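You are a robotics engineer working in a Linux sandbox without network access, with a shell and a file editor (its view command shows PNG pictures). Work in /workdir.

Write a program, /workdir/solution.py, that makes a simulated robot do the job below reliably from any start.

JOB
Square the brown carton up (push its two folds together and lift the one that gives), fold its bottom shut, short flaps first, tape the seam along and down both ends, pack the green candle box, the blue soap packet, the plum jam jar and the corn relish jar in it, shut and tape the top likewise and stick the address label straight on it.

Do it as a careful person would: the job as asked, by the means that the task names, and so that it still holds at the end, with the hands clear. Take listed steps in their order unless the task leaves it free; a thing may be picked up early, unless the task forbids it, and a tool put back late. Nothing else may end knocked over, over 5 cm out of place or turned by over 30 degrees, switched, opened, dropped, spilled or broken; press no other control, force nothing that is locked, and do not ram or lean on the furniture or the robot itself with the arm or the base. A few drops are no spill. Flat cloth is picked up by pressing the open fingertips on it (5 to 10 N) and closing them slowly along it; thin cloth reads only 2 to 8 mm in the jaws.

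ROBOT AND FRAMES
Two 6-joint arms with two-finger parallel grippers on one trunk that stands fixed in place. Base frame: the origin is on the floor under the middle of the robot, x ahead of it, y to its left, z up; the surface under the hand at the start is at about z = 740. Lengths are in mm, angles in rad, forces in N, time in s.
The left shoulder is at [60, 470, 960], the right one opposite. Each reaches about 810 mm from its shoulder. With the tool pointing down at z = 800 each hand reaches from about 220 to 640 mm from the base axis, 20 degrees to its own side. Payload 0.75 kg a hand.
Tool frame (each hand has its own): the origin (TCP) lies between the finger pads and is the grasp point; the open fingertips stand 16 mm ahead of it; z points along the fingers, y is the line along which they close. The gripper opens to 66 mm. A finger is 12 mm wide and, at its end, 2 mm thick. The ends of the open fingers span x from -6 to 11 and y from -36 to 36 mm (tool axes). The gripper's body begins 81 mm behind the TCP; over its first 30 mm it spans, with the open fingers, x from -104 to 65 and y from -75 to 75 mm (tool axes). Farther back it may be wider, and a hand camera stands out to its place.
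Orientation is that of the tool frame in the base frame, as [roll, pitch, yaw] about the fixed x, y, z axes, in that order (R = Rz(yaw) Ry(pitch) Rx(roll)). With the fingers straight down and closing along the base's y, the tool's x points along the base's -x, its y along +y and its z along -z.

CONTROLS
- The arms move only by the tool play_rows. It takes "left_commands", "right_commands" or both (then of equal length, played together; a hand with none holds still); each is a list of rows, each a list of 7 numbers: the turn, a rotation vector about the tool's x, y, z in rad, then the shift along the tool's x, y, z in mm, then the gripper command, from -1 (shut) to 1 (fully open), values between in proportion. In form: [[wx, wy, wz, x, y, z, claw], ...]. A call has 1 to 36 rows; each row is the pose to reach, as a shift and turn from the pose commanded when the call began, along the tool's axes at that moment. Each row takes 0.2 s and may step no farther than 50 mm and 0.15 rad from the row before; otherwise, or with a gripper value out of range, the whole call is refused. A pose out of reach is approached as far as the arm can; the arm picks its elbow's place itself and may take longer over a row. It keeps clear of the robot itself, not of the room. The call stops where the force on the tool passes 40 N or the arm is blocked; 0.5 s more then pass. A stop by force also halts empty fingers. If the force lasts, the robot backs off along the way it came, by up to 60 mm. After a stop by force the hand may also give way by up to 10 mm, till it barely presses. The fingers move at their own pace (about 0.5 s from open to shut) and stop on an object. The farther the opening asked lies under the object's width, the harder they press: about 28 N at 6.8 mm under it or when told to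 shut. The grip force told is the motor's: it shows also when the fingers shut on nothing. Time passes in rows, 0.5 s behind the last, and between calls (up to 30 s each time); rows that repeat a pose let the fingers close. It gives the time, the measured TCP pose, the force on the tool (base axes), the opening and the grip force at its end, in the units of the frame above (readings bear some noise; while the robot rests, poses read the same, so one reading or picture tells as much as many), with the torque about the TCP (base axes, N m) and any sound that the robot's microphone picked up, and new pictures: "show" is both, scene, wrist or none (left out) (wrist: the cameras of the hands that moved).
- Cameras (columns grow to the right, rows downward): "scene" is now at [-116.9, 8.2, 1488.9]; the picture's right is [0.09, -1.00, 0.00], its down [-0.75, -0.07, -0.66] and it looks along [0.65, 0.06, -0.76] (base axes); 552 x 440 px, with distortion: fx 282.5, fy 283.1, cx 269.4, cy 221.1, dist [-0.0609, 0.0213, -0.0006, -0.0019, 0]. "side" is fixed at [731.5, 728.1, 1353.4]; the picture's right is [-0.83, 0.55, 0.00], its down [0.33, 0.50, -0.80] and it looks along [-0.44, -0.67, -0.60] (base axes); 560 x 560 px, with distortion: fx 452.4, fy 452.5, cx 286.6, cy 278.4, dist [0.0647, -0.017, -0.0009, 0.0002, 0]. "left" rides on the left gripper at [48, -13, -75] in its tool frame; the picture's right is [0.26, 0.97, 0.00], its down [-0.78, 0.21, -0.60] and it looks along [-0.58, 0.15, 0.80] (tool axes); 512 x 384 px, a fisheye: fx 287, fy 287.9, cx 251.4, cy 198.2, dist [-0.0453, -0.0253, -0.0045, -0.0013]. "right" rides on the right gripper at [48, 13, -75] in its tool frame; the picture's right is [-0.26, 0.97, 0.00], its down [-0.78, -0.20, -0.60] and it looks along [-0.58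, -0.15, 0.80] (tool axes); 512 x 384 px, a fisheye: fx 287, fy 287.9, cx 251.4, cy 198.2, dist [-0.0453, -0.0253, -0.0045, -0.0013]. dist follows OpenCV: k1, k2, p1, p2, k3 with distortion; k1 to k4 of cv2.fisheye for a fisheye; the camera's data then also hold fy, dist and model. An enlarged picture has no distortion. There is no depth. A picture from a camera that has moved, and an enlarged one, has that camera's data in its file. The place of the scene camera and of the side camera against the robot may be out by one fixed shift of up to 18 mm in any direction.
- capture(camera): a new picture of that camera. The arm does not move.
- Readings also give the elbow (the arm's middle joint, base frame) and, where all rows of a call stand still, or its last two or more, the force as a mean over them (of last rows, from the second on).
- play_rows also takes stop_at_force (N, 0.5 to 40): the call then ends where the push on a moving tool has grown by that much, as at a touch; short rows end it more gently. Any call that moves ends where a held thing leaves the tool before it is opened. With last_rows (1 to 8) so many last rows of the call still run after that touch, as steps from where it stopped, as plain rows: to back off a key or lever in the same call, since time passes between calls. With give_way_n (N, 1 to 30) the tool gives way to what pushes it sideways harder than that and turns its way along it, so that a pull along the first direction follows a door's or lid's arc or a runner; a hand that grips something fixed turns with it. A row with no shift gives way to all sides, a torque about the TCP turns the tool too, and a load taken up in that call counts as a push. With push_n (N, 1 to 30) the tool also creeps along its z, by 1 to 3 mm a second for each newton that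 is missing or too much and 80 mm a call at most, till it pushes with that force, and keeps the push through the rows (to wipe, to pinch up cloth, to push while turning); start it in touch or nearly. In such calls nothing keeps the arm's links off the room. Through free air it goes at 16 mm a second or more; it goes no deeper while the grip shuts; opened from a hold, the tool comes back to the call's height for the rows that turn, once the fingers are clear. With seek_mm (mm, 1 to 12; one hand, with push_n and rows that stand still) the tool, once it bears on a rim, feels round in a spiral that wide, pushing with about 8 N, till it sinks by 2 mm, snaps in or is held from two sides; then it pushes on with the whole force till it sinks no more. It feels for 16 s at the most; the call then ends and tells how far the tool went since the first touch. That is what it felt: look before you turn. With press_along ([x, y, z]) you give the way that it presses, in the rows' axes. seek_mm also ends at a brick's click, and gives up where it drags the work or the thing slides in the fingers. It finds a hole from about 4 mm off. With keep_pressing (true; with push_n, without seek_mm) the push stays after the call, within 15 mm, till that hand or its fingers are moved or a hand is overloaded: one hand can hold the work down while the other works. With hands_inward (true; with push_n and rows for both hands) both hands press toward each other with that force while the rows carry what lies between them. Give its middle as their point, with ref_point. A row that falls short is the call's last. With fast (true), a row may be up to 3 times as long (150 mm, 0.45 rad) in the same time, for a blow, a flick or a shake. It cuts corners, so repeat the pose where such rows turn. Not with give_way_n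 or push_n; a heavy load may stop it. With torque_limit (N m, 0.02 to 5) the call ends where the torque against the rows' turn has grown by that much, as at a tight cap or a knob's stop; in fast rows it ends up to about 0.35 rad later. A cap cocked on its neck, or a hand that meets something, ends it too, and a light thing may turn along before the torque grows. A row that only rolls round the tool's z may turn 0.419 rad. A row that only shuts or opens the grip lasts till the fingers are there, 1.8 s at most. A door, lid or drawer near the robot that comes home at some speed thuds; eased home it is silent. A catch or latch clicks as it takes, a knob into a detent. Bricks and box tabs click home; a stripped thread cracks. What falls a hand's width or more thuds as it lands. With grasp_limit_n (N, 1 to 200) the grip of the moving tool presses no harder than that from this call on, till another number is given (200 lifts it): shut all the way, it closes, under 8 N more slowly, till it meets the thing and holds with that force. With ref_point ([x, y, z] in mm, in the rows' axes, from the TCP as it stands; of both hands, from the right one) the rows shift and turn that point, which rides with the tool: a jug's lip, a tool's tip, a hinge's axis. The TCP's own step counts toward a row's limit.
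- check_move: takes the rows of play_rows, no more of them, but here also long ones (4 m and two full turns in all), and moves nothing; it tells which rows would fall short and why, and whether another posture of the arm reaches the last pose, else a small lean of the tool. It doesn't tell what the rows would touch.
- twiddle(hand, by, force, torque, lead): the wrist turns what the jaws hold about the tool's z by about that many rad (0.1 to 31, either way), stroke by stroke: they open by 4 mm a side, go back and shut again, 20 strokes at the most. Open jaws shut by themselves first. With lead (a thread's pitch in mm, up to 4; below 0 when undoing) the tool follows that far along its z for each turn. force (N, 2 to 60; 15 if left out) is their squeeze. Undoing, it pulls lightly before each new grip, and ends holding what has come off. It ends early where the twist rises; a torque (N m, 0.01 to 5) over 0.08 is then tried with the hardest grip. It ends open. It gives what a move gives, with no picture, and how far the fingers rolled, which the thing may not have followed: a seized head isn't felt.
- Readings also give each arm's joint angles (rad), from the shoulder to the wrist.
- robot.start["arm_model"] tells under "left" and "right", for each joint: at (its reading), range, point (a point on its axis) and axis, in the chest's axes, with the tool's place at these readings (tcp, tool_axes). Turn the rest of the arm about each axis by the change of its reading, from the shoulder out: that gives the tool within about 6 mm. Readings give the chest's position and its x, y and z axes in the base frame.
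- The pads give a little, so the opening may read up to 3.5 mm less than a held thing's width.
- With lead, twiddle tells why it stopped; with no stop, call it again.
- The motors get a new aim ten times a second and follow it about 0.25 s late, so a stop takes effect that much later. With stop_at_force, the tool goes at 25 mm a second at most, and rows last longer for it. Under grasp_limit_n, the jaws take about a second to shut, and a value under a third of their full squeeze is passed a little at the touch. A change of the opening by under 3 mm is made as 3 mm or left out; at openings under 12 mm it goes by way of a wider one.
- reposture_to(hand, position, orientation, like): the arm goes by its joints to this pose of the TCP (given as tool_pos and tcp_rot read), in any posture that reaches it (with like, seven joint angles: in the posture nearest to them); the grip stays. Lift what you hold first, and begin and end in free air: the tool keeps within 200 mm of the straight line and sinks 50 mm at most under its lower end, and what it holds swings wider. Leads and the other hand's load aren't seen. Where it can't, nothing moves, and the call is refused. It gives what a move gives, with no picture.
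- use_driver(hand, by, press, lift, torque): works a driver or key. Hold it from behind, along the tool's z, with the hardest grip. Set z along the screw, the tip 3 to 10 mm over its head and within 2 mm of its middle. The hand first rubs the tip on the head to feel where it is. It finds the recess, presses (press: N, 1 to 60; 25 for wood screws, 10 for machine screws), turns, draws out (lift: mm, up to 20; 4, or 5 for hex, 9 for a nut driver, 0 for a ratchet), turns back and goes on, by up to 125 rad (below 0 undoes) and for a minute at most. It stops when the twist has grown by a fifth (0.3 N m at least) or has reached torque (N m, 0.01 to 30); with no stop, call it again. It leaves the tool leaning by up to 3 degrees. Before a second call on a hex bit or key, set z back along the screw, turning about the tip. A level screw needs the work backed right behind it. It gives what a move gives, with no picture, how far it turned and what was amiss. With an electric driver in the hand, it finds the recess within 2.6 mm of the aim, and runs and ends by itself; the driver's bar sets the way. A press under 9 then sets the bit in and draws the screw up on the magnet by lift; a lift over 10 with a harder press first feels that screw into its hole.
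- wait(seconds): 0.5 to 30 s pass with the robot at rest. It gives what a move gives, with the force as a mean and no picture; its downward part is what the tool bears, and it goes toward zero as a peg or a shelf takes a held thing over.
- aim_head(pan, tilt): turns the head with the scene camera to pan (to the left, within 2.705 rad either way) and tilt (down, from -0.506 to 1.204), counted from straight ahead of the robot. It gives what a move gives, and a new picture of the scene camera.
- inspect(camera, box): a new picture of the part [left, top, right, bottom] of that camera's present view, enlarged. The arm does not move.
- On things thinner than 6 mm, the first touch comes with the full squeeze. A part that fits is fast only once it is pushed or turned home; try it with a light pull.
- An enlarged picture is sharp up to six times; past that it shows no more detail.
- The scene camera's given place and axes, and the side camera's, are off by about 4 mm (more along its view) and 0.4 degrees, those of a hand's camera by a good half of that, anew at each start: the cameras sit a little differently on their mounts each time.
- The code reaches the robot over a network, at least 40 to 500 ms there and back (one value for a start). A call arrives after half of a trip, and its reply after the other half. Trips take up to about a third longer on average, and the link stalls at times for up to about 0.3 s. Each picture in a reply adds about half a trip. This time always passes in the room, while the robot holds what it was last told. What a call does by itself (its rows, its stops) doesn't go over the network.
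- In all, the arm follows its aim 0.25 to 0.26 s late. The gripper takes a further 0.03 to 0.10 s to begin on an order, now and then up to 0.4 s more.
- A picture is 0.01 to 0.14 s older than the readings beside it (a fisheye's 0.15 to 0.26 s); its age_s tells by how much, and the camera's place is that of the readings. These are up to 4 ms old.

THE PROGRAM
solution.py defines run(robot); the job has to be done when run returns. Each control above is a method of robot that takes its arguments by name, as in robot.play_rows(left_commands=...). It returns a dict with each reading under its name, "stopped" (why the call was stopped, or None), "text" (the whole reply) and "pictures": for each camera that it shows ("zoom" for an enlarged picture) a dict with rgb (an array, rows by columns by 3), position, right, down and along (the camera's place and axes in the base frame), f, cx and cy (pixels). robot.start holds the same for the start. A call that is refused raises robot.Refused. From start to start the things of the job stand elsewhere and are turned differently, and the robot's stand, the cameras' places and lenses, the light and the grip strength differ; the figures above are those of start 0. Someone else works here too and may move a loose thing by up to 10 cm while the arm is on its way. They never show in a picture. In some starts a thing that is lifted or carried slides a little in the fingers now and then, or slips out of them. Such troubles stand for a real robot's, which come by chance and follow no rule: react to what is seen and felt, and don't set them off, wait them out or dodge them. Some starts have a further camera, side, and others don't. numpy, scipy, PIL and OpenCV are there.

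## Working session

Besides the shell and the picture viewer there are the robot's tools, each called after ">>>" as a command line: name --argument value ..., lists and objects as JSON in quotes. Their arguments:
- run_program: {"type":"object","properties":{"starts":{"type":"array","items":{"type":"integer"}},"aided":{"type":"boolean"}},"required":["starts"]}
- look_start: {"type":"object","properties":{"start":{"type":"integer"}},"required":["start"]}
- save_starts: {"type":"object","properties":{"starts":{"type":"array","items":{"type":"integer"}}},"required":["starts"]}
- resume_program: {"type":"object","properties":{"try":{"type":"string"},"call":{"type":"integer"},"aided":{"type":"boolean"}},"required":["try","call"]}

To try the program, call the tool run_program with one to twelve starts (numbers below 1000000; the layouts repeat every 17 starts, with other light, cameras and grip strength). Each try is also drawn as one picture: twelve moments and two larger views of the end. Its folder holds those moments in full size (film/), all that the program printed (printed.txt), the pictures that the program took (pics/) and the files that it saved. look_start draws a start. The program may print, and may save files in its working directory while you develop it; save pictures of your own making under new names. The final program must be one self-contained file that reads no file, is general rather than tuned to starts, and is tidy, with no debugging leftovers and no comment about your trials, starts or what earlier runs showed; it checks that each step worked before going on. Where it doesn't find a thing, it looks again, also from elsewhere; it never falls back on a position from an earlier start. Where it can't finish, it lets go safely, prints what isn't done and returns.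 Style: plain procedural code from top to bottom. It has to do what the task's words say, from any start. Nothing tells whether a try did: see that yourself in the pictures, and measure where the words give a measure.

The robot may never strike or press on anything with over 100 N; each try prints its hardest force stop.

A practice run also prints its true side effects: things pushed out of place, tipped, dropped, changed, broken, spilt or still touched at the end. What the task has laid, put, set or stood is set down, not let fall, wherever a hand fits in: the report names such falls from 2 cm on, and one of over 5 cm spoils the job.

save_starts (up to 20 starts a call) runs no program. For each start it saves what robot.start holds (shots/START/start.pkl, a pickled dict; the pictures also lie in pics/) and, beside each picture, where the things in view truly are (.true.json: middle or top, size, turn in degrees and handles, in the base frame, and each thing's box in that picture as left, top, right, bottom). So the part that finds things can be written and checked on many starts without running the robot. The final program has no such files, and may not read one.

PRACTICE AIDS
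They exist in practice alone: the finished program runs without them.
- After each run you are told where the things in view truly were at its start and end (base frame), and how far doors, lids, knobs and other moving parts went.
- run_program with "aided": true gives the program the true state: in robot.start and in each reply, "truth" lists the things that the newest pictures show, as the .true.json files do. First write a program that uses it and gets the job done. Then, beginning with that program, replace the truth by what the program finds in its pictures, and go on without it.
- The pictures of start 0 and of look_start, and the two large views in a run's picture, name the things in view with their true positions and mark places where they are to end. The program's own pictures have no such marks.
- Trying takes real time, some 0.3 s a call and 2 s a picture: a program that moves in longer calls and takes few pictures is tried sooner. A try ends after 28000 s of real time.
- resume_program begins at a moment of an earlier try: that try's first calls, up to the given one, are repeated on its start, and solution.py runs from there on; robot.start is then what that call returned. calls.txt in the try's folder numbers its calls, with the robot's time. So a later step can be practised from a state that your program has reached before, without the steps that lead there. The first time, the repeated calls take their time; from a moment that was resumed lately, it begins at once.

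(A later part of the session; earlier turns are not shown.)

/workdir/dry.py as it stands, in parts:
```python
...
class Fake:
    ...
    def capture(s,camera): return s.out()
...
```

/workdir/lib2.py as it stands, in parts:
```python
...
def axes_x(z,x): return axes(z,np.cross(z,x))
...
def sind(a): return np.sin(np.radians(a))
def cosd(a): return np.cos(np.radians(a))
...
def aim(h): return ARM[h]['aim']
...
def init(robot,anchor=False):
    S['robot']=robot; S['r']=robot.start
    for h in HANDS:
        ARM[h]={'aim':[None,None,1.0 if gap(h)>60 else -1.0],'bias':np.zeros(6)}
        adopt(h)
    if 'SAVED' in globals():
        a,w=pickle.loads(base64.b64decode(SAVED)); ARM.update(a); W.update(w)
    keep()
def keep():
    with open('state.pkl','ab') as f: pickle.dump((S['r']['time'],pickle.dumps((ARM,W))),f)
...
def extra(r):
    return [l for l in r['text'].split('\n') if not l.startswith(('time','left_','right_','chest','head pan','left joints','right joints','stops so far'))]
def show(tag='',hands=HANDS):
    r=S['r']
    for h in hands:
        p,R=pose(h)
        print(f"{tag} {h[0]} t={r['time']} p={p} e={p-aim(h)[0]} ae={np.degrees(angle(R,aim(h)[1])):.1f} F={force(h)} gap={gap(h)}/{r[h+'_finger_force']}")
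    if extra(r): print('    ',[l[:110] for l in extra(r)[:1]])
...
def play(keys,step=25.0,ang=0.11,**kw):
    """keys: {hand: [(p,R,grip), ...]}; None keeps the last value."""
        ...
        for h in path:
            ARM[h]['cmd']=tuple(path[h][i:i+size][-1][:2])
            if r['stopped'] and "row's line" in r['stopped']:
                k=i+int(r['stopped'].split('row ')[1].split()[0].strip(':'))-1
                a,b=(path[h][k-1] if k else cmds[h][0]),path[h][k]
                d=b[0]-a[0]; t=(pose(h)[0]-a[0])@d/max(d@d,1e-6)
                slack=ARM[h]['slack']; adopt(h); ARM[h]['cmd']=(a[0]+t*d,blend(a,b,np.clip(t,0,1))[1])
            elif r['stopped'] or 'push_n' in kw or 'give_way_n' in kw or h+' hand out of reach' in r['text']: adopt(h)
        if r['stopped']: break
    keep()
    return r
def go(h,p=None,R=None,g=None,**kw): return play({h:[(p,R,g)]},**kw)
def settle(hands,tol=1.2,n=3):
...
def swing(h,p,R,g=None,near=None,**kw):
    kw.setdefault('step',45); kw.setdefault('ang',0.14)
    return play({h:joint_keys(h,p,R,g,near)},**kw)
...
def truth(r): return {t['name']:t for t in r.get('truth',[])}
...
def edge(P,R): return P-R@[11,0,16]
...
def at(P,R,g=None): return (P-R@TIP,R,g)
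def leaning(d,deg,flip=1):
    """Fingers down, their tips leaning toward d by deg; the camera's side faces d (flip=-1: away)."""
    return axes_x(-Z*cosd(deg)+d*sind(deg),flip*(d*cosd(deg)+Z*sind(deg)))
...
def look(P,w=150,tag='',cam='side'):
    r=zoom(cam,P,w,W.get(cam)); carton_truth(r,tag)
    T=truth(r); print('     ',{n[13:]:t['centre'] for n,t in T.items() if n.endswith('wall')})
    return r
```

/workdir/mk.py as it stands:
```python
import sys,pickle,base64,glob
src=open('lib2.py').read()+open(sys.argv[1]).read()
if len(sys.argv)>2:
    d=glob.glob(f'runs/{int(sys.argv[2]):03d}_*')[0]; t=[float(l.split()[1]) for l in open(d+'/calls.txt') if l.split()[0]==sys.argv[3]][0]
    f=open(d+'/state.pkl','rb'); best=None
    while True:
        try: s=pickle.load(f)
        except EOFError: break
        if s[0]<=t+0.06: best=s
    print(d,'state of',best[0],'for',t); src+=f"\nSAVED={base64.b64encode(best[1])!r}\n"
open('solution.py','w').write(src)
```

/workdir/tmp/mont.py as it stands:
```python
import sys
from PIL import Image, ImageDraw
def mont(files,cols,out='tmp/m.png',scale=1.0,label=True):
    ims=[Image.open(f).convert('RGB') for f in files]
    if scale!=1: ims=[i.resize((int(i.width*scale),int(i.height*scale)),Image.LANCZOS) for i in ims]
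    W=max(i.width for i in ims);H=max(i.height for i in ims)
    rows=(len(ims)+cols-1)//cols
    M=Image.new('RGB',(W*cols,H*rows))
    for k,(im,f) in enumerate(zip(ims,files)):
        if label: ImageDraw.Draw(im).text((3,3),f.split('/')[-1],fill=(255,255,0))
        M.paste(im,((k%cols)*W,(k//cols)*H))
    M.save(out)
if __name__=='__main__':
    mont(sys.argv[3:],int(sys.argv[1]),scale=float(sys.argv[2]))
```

>>> resume_program --try "024_start3" --call 16 --aided true

```text
start 3: the program crashed; ended at 66 s after 10 calls; force stops 0; side effects: none; picture: runs/025_start3/film.png
truly, at the start (base frame, mm): brown carton middle [415.0, 5.0, 742.0], turned -90.0 degrees; green candle box middle [415.0, 325.0, 760.0], turned 98.0 degrees; brown carton inside top [370.0, 5.0, 828.0], turned -90.0 degrees; blue soap packet middle [410.0, 198.0, 755.0], turned -4.0 degrees; plum jam jar middle [311.0, 368.0, 773.0], turned 159.0 degrees; corn relish jar middle [305.0, 205.0, 773.0], turned -90.0 degrees; address label middle [495.0, -400.0, 815.0], turned -90.0 degrees; red tape gun middle [550.0, 306.0, 769.0], turned -82.0 degrees; brown carton front bottom flap middle [321.0, 5.0, 742.0], turned to 0.0 degrees (shut 90.0, open 0.0); brown carton left bottom flap middle [325.0, 40.0, 749.0], turned to 0.0 degrees (shut 90.0, open 0.0); brown carton back bottom flap middle [321.0, -165.0, 752.0], turned to 0.0 degrees (shut 90.0, open 0.0); brown carton left wall middle [415.0, 40.0, 749.0], turned to 2.0 degrees (shut 90.0, open 0.0); brown carton back wall middle [415.0, -165.0, 752.0], turned to 178.0 degrees (shut 90.0, open 0.0); brown carton left top flap middle [505.0, 40.0, 749.0], turned to 0.0 degrees (shut 90.0, open 0.0); brown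 carton front top flap middle [509.0, 5.0, 742.0], turned to 0.0 degrees (shut 90.0, open 0.0); brown carton back top flap middle [509.0, -165.0, 752.0], turned to 0.0 degrees (shut 90.0, open 0.0)
truly, at the end (base frame, mm): brown carton middle [410.0, -77.0, 742.0], turned -89.0 degrees; green candle box middle [415.0, 325.0, 760.0], turned 98.0 degrees; brown carton inside top [366.0, -78.0, 828.0], turned -89.0 degrees; blue soap packet middle [468.0, 235.0, 755.0], turned -4.0 degrees; plum jam jar middle [311.0, 368.0, 773.0], turned 159.0 degrees; corn relish jar middle [305.0, 205.0, 773.0], turned -90.0 degrees; address label middle [495.0, -400.0, 815.0], turned -90.0 degrees; brown carton back bottom flap middle [318.0, -214.0, 847.0], turned to 0.0 degrees (shut 90.0, open 0.0); brown carton left wall middle [410.0, -24.0, 796.0], turned to 36.7 degrees (shut 90.0, open 0.0); brown carton back wall middle [412.0, -213.0, 847.0], turned to 143.3 degrees (shut 90.0, open 0.0); brown carton left bottom flap middle [320.0, -25.0, 796.0], turned to 0.0 degrees (shut 90.0, open 0.0); brown carton left top flap middle [500.0, -23.0, 796.0], turned to 0.0 degrees (shut 90.0, open 0.0); brown carton back top flap middle [505.0, -213.0, 847.0], turned to 0.0 degrees (shut 90.0, open 0.0); brown carton right bottom flap middle [322.0, -267.0, 793.0], turned to -0.0 degrees (shut 90.0, open 0.0); red tape gun middle [550.0, 306.0, 769.0], turned -82.0 degrees; brown carton right wall middle [412.0, -267.0, 793.0], turned to 36.7 degrees (shut 90.0, open 0.0)
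truly, parts that move: brown carton front bottom flap turns from 90 (shut) to 0 (open) degrees: 0 at the start, 0 to 0 on the way, 0 at the end; brown carton left bottom flap turns from 90 (shut) to 0 (open) degrees: 0 at the start, 0 to 0 on the way, 0 at the end; brown carton back bottom flap turns from 90 (shut) to 0 (open) degrees: 0 at the start, 0 to 0 on the way, 0 at the end; brown carton left wall turns from 90 (shut) to 0 (open) degrees: 2 at the start, 2 to 101 on the way, 36.7 at the end; brown carton back wall turns from 90 (shut) to 0 (open) degrees: 178 at the start, 79 to 178 on the way, 143.3 at the end; brown carton left top flap turns from 90 (shut) to 0 (open) degrees: 0 at the start, 0 to 0 on the way, 0 at the end; brown carton front top flap turns from 90 (shut) to 0 (open) degrees: 0 at the start, 0 to 0 on the way, 0 at the end; brown carton back top flap turns from 90 (shut) to 0 (open) degrees: 0 at the start, 0 to 0 on the way, 0 at the end
[[1.42, 0.61, 2.18, -1.65, 1.32, -1.92], [1.42, 0.61, 2.18, 1.49, -1.32, 1.22]] [[0.7, 0.53, 1.02, 0.13, 1.75, 2.27], [0.7, 0.53, 1.02, -3.01, -1.75, -0.87]]
[[1.42, 0.61, 2.18, -1.65, 1.32, 1.22], [1.42, 0.61, 2.18, 1.49, -1.32, -1.92]] [[0.7, 0.53, 1.02, 0.13, 1.75, -0.87], [0.7, 0.53, 1.02, -3.01, -1.75, 2.27]]
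 TRUTH c=[410.0, -77.0, 742.0] yaw=-89.0 tilt=0 z=[740.0, 743.0]  bbf=0 btf=0 bw=143 fbf=0 lbf=0 ltf=0 lw=37 rbf=-0 rw=37
      {'back wall': [412.0, -213.0, 847.0], 'left wall': [410.0, -24.0, 796.0], 'right wall': [412.0, -267.0, 793.0]}
pinch r t=61.8 p=[ 244.3 -144.9  896. ] e=[0.1 2.4 0.8] ae=0.5 F=[-0.3 -3.3  1.4] gap=0.0/19.3
 TRUTH c=[410.0, -77.0, 742.0] yaw=-89.0 tilt=0 z=[740.0, 743.0]  bbf=0 btf=0 bw=143 fbf=0 lbf=0 ltf=0 lw=37 rbf=-0 rw=37
      {'back wall': [412.0, -213.0, 847.0], 'left wall': [410.0, -24.0, 796.0], 'right wall': [412.0, -267.0, 793.0]}
40 r t=65.7 p=[ 332.5 -149.9 1049.8] e=[ 2.1 -4.1 -3.9] ae=0.8 F=[-1.6 -4.3 -2. ] gap=0.0/18.9
 TRUTH c=[410.0, -77.0, 742.0] yaw=-89.0 tilt=0 z=[740.0, 743.0]  bbf=0 btf=0 bw=143 lbf=0 ltf=0 lw=37 rbf=-0 rw=37
      {'left wall': [410.0, -24.0, 796.0], 'back wall': [412.0, -213.0, 847.0], 'right wall': [412.0, -267.0, 793.0]}
Traceback (most recent call last):
  File "solution.py", line 223, in run
    play({'right':[(E-a*190*t/90+turn(u,t)@(P-E),turn(u,t)@R) for t in seg]},step=14); show(f'{seg[-1]}',['right']); look(c+Z*100,200)
    ~~~~^^^^^^^^^^^^^^^^^^^^^^^^^^^^^^^^^^^^^^^^^^^^^^^^^^^^^^^^^^^^^^^^^^^^^^^^^^^^^
  File "solution.py", line 102, in play
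    if q is None or np.abs(q-a['q']).max()>0.7: raise Trouble(f'{h} hand cannot reach {p} z={R[:,2].round(2).tolist()} from {a["q"].round(2).tolist()} {None if q is None else q.round(2).tolist()}')
                                                ^^^^^^^^^^^^^^^^^^^^^^^^^^^^^^^^^^^^^^^^^^^^^^^^^^^^^^^^^^^^^^^^^^^^^^^^^^^^^^^^^^^^^^^^^^^^^^^^^^^^^^^^^^^^^^^^^^^^^^^^^^^^^^^^^^^^^^^^^^^^^^^^^^^^^
<run_path>.Trouble: right hand cannot reach [ 428.9 -144.1 1078.5] z=[0.2, 0.0, -0.98] from [0.82, 0.31, 1.1, 2.96, -1.54, -0.78] [0.78, 0.39, 0.98, -0.14, 1.63, 2.31]
```

```bash
cd /workdir && d=$(ls -d runs/* | tail -1); echo $d; python3 tmp/mont.py 3 0.7 $(ls $d/pics/*zoom.png); head -8 $d/printed.txt; cat $d/calls.txt | tail -4 | tr '\n' ';'
```

```text
runs/025_start3
[[1.42, 0.61, 2.18, -1.65, 1.32, -1.92], [1.42, 0.61, 2.18, 1.49, -1.32, 1.22]] [[0.7, 0.53, 1.02, 0.13, 1.75, 2.27], [0.7, 0.53, 1.02, -3.01, -1.75, -0.87]]
[[1.42, 0.61, 2.18, -1.65, 1.32, 1.22], [1.42, 0.61, 2.18, 1.49, -1.32, -1.92]] [[0.7, 0.53, 1.02, 0.13, 1.75, -0.87], [0.7, 0.53, 1.02, -3.01, -1.75, 2.27]]
 TRUTH c=[410.0, -77.0, 742.0] yaw=-89.0 tilt=0 z=[740.0, 743.0]  bbf=0 btf=0 bw=143 fbf=0 lbf=0 ltf=0 lw=37 rbf=-0 rw=37
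      {'back wall': [412.0, -213.0, 847.0], 'left wall': [410.0, -24.0, 796.0], 'right wall': [412.0, -267.0, 793.0]}
pinch r t=61.8 p=[ 244.3 -144.9  896. ] e=[0.1 2.4 0.8] ae=0.5 F=[-0.3 -3.3  1.4] gap=0.0/19.3
 TRUTH c=[410.0, -77.0, 742.0] yaw=-89.0 tilt=0 z=[740.0, 743.0]  bbf=0 btf=0 bw=143 fbf=0 lbf=0 ltf=0 lw=37 rbf=-0 rw=37
      {'back wall': [412.0, -213.0, 847.0], 'left wall': [410.0, -24.0, 796.0], 'right wall': [412.0, -267.0, 793.0]}
40 r t=65.7 p=[ 332.5 -149.9 1049.8] e=[ 2.1 -4.1 -3.9] ae=0.8 F=[-1.6 -4.3 -2. ] gap=0.0/18.9
23 61.8 s play_rows;24 62.0 s inspect;25 65.7 s play_rows;26 65.8 s inspect;
```

View /workdir/tmp/m.png

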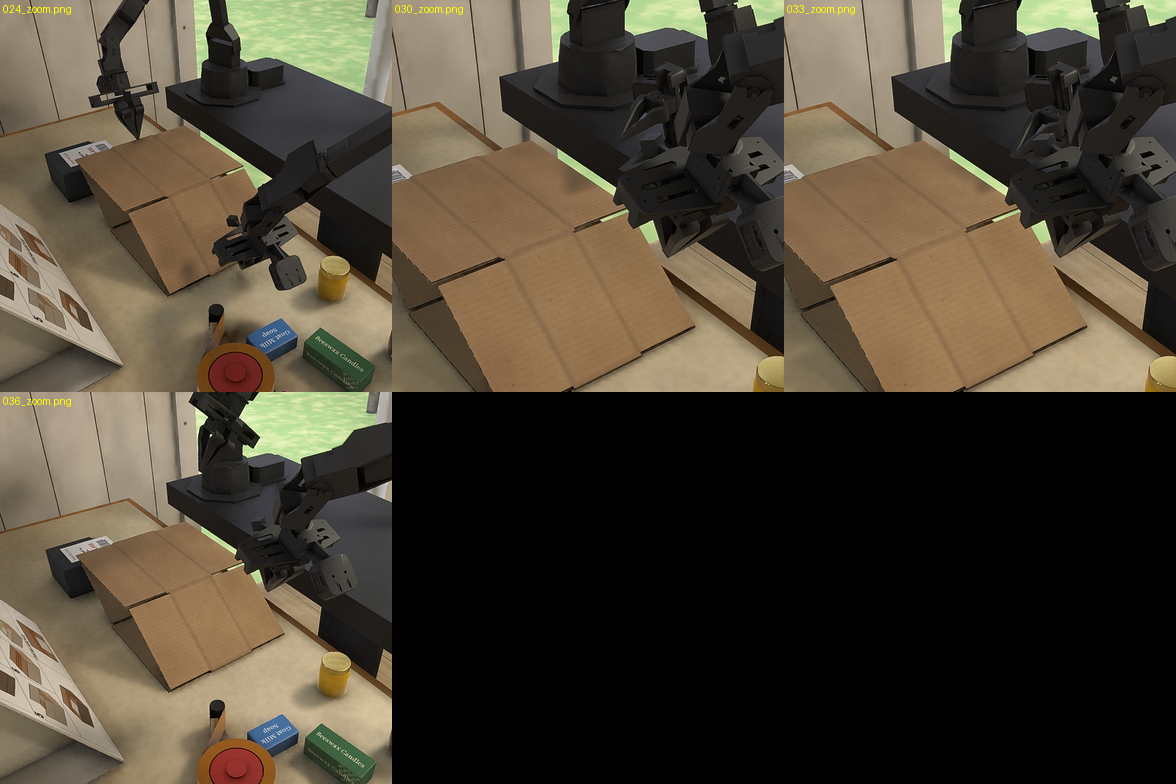

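```bash
cd /workdir
python3 - <<'EOF'
s=open('/workdir/lib2.py').read()
s=s.replace("""        if r['stopped']: break
    keep()""","""        if r['stopped'] or 'out of reach' in r['text']: print('!!',r['time'],[l[:260] for l in extra(r)[:2]])
        if r['stopped']: break
    keep()""")
open('/workdir/lib2.py','w').write(s)
EOF
cat > e1.py <<'EOF'
def run(robot):
    init(robot)
    T=truth(robot.capture(camera='side')); c=np.array(T['brown carton']['centre']); t0=T['brown carton left wall']['now']
    yaw=np.radians(T['brown carton']['yaw']); u=-np.array([np.cos(yaw),np.sin(yaw),0]); a=np.cross(u,Z)
    L=c+121*u-15*a; L[2]=747.5; B=c-120*u-15*a; B[2]=744
    def vee(t,shift,press=0,d=25,wide=0):
        F=B-shift*u-170*cosd(t)*u+170*sind(t)*Z
        T1=F+d*u+4*Z; T2=F+d*(cosd(t)*u-sind(t)*Z)-4*(sind(t)*u+cosd(t)*Z)
        z=cosd(t/2)*u-sind(t/2)*Z; R=axes_x(z,-a)
        return at((T1+T2)/2+press*z,R,(np.linalg.norm(T1-T2)+wide)/33-1)
    def block(t,shift):
        RL=leaning(-u,22+13*np.clip((t-55)/35,0,1)); P=L-(shift+3)*u
        if t>98: P=P+u*(t-98)*4.5+Z*(t-98)*3.5
        return (edge(P,RL),RL)
    go('right',aim('right')[0]-u*40+Z*60)
    k=vee(t0,0,-50,wide=20); swing('right',*k); settle(['right']); look(c,200)
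    play({'left':[block(t0,0)],'right':[vee(t0,0,0,wide=20),vee(t0,0,2)]},step=12); show('vee'); look(c,200)
    ts=np.linspace(t0,98,14); play({'left':[block(t,(t-t0)) for t in ts],'right':[vee(t,(t-t0),4) for t in ts]},step=14); show('98'); look(c,200)
    sh=98-t0; first=True
    for top in (120,140,160):
        ts=np.linspace(98,top,8); play({'left':[block(max(t,120 if not first else 0),sh) for t in ts],'right':[vee(t,sh,5) for t in ts]},step=12); show(f'top {top}'); look(c,200)
        ts=np.linspace(top,98,8); play({'right':[vee(t,sh,4) for t in ts]},step=12); 
        play({'left':[block(t,sh) for t in (120,110,98)]},step=25)
        play({'right':[vee(t,sh,-6) for t in np.linspace(98,45,8)]},step=14); show('free'); look(c,200)
        ts=np.linspace(45,98,8); play({'right':[vee(t,sh,-6 if t<55 else 2) for t in ts]+[vee(98,sh,4)]},step=14)
EOF
python3 mk.py e1.py 24 16
```

```text
runs/024_start3 state of 46.9 for 47.1
```

>>> resume_program --try "024_start3" --call 16 --aided true

```text
start 3: the program ran to its end; ended at 127 s after 32 calls; force stops 2, the hardest at 40 N; side effects: farm carton right is still touched; farm carton back is still touched; farm carton left is still touched; picture: runs/026_start3/film.png
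truly, at the start (base frame, mm): brown carton middle [415.0, 5.0, 742.0], turned -90.0 degrees; green candle box middle [415.0, 325.0, 760.0], turned 98.0 degrees; brown carton inside top [370.0, 5.0, 828.0], turned -90.0 degrees; blue soap packet middle [410.0, 198.0, 755.0], turned -4.0 degrees; plum jam jar middle [311.0, 368.0, 773.0], turned 159.0 degrees; corn relish jar middle [305.0, 205.0, 773.0], turned -90.0 degrees; address label middle [495.0, -400.0, 815.0], turned -90.0 degrees; red tape gun middle [550.0, 306.0, 769.0], turned -82.0 degrees; brown carton front bottom flap middle [321.0, 5.0, 742.0], turned to 0.0 degrees (shut 90.0, open 0.0); brown carton left bottom flap middle [325.0, 40.0, 749.0], turned to 0.0 degrees (shut 90.0, open 0.0); brown carton back bottom flap middle [321.0, -165.0, 752.0], turned to 0.0 degrees (shut 90.0, open 0.0); brown carton left wall middle [415.0, 40.0, 749.0], turned to 2.0 degrees (shut 90.0, open 0.0); brown carton back wall middle [415.0, -165.0, 752.0], turned to 178.0 degrees (shut 90.0, open 0.0); brown carton left top flap middle [505.0, 40.0, 749.0], turned to 0.0 degrees (shut 90.0, open 0.0); brown carton front top flap middle [509.0, 5.0, 742.0], turned to 0.0 degrees (shut 90.0, open 0.0); brown carton back top flap middle [509.0, -165.0, 752.0], turned to 0.0 degrees (shut 90.0, open 0.0)
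truly, at the end (base frame, mm): brown carton middle [427.0, -151.0, 742.0], turned -91.0 degrees; green candle box middle [415.0, 325.0, 760.0], turned 98.0 degrees; brown carton inside top [383.0, -150.0, 829.0], turned -91.0 degrees; blue soap packet middle [468.0, 235.0, 755.0], turned -4.0 degrees; plum jam jar middle [311.0, 368.0, 773.0], turned 159.0 degrees; corn relish jar middle [305.0, 205.0, 773.0], turned -90.0 degrees; address label middle [495.0, -400.0, 815.0], turned -90.0 degrees; brown carton left wall middle [430.0, -13.0, 827.0], turned to 100.9 degrees (shut 90.0, open 0.0); brown carton right wall middle [425.0, -257.0, 827.0], turned to 100.9 degrees (shut 90.0, open 0.0); brown carton left bottom flap middle [340.0, -12.0, 827.0], turned to -0.0 degrees (shut 90.0, open 0.0); brown carton right bottom flap middle [335.0, -255.0, 827.0], turned to -0.0 degrees (shut 90.0, open 0.0); brown carton back wall middle [428.0, -119.0, 912.0], turned to 79.1 degrees (shut 90.0, open 0.0); brown carton right top flap middle [515.0, -258.0, 827.0], turned to -0.0 degrees (shut 90.0, open 0.0); brown carton left top flap middle [520.0, -15.0, 827.0], turned to -0.0 degrees (shut 90.0, open 0.0); brown carton back bottom flap middle [334.0, -117.0, 912.0], turned to 0.0 degrees (shut 90.0, open 0.0); brown carton front bottom flap middle [333.0, -150.0, 743.0], turned to 1.2 degrees (shut 90.0, open 0.0)
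truly, parts that move: brown carton front bottom flap turns from 90 (shut) to 0 (open) degrees: 0 at the start, 0 to 1.2 on the way, 1.2 at the end; brown carton left bottom flap turns from 90 (shut) to 0 (open) degrees: 0 at the start, 0 to 0 on the way, -0 at the end; brown carton back bottom flap turns from 90 (shut) to 0 (open) degrees: 0 at the start, 0 to 0 on the way, 0 at the end; brown carton left wall turns from 90 (shut) to 0 (open) degrees: 2 at the start, 2 to 135 on the way, 100.9 at the end; brown carton back wall turns from 90 (shut) to 0 (open) degrees: 178 at the start, 45 to 178 on the way, 79.1 at the end; brown carton left top flap turns from 90 (shut) to 0 (open) degrees: 0 at the start, 0 to 0 on the way, -0 at the end; brown carton front top flap turns from 90 (shut) to 0 (open) degrees: 0 at the start, 0 to 0.2 on the way, 0.2 at the end; brown carton back top flap turns from 90 (shut) to 0 (open) degrees: 0 at the start, 0 to 0 on the way, 0 at the end
 ['stopped in row 3 (right hand): the held thing left the tool; the commanded pose is now the measured one']
 TRUTH c=[418.0, -145.0, 742.0] yaw=-89.0 tilt=0 z=[740.0, 743.0]  bbf=0 bw=87 fbf=0 lbf=0 ltf=0 lw=93 rbf=-0 rtf=-0 rw=93
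      {'left wall': [415.0, -19.0, 829.0], 'right wall': [420.0, -263.0, 829.0], 'back wall': [418.0, -137.0, 915.0]}
top 140 l t=86.2 p=[389.4 189.3 909. ] e=[-1.   2.7  7.7] ae=0.8 F=[ 3.4 -2.3 -2. ] gap=0.0/18.5
top 140 r t=86.2 p=[ 410.3 -131.8  872.8] e=[ 9.4 -1.4 13.7] ae=2.2 F=[-5.6 -7.1 10.3] gap=49.9/0.1
 TRUTH c=[424.0, -128.0, 742.0] yaw=-89.0 tilt=0 z=[740.0, 743.0]  bbf=0 btf=0 bw=45 fbf=0 ftf=0 lw=135 rbf=-0 rtf=-0 rw=135
      {'right wall': [425.0, -189.0, 805.0], 'back wall': [422.0, -7.0, 865.0], 'left wall': [420.0, 54.0, 802.0]}
free l t=97.0 p=[396.7  -3.4 764.6] e=[ 3.  -1.  10.3] ae=1.1 F=[-4.1  3.9  1.9] gap=0.0/18.5
free r t=97.0 p=[ 407.  -380.5  868.5] e=[ 1.7 -1.5  4.1] ae=0.8 F=[-3.3  0.1  2.4] gap=26.5/0.3
 TRUTH c=[425.0, -138.0, 742.0] yaw=-89.0 tilt=0 z=[740.0, 743.0]  bbf=0 bw=133 fbf=0 lbf=-0 ltf=-0 lw=47 rbf=-0 rtf=-0 rw=47
      {'left wall': [424.0, -74.0, 807.0], 'right wall': [427.0, -317.0, 805.0], 'back wall': [426.0, -253.0, 870.0]}
!! 109.1 ['stopped in row 36 (right hand): the force on the tool passed its limit at 40 N (the readings are from after the stop); the commanded pose is now the measured one']
top 160 l t=109.1 p=[387.5 272.4 976.3] e=[0. 0. 0.] ae=0.0 F=[0.3 0.5 2.2] gap=0.0/18.4
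top 160 r t=109.1 p=[423.4 -92.8 875.6] e=[0. 0. 0.] ae=0.0 F=[4.5 3.4 4.8] gap=49.9/0.6
     ['stopped in row 36 (right hand): the force on the tool passed its limit at 40 N (the readings are from after th']
 TRUTH c=[441.0, -90.0, 742.0] yaw=-91.0 tilt=0 z=[740.0, 743.0]  bbf=0 btf=0 bw=45 fbf=0 ftf=0 lw=135 rbf=-0 rtf=-0 rw=135
      {'right wall': [440.0, -151.0, 805.0], 'back wall': [444.0, 31.0, 865.0], 'left wall': [445.0, 92.0, 802.0]}
!! 119.6 ['stopped in row 16 (left hand): the force on the tool passed its limit at 40 N (the readings are from after the stop); the commanded pose is now the measured one']
free l t=123.2 p=[400.4   3.4 758.3] e=[ 0.  -0.1  0.1] ae=0.2 F=[ 1.5 -1.4  1.5] gap=0.0/0.1
free r t=123.2 p=[ 405.7 -383.9  863. ] e=[ 0.4 -4.9 -1.4] ae=1.2 F=[-4.3  1.3  1.9] gap=26.5/0.1
 TRUTH c=[427.0, -150.0, 742.0] yaw=-91.0 tilt=0 z=[740.0, 743.0]  fbf=1 ftf=0 lbf=-0 ltf=-0 lw=93 rbf=-0 rtf=-0 rw=93
      {'left wall': [429.0, -24.0, 829.0], 'right wall': [425.0, -268.0, 829.0]}
```

```bash
cd /workdir && d=$(ls -d runs/* | tail -1); echo $d; python3 tmp/mont.py 5 0.6 $(ls $d/pics/*zoom.png); grep -v "^      {" $d/printed.txt | head -14; cat $d/calls.txt | tail -24 | tr '\n' ';'
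```

```text
runs/026_start3
 TRUTH c=[410.0, -77.0, 742.0] yaw=-89.0 tilt=0 z=[740.0, 743.0]  bw=143 fbf=0 lbf=0 ltf=0 lw=37 rbf=-0 rtf=-0 rw=37
!! 61.6 ['stopped in row 6 (right hand): the held thing left the tool; the commanded pose is now the measured one']
vee l t=61.6 p=[398.   58.1 761.4] e=[0. 0. 0.] ae=0.0 F=[-1.   2.1  4.3] gap=0.0/18.2
vee r t=61.6 p=[ 404.9 -330.3  843.9] e=[0. 0. 0.] ae=0.0 F=[-0.7 -6.1  0.7] gap=21.4/18.1
     ['stopped in row 6 (right hand): the held thing left the tool; the commanded pose is now the measured one']
 TRUTH c=[412.0, -78.0, 745.0] yaw=-89.0 tilt=1 z=[740.0, 749.0]  bbf=0 btf=0 bw=148 lbf=0 ltf=0 lw=32 rbf=-0 rtf=-0 rw=32
98 l t=65.3 p=[397.8   1.6 757.9] e=[4.1 4.  3.6] ae=0.7 F=[-6.2 15.7  5.9] gap=0.0/18.4
98 r t=65.3 p=[ 409.3 -242.1  913.8] e=[ 6.6 -8.2  2.5] ae=2.3 F=[-0.8 -9.3  1.2] gap=42.5/4.1
 TRUTH c=[419.0, -149.0, 742.0] yaw=-88.0 tilt=0 z=[740.0, 745.0]  bbf=0 btf=0 bw=80 lbf=0 ltf=0 lw=100 rbf=-0 rtf=-0 rw=100
top 120 l t=69.2 p=[391.5  95.4 834.7] e=[-0.5 -1.2  3.4] ae=0.6 F=[ 4.6 -3.2 -2.4] gap=0.0/18.2
top 120 r t=69.2 p=[ 405.2 -175.9  896. ] e=[ 3.5 -1.5  3.1] ae=1.6 F=[-4.  -3.2  1. ] gap=45.6/0.3
 TRUTH c=[417.0, -138.0, 742.0] yaw=-88.0 tilt=0 z=[740.0, 743.0]  bbf=0 btf=0 bw=59 lbf=0 ltf=0 lw=121 rbf=-0 rtf=-0 rw=121
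!! 75.2 ['stopped in row 3 (right hand): the held thing left the tool; the commanded pose is now the measured one']
free l t=75.2 p=[395.5  -3.3 758.7] e=[ 1.8 -0.9  4.4] ae=0.5 F=[-0.5  1.3 -0.9] gap=0.0/18.3
25 61.7 s inspect;26 65.3 s play_rows;27 65.4 s inspect;28 69.2 s play_rows;29 69.3 s inspect;30 71.6 s play_rows;31 73.7 s play_rows;32 75.2 s play_rows;33 75.4 s inspect;34 81.1 s play_rows;35 86.2 s play_rows;36 86.3 s inspect;37 90.0 s play_rows;38 93.4 s play_rows;39 97.0 s play_rows;40 97.2 s inspect;41 101.1 s play_rows;42 109.1 s play_rows;43 109.2 s inspect;44 115.4 s play_rows;45 119.6 s play_rows;46 123.2 s play_rows;47 123.4 s inspect;48 127.3 s play_rows;
```

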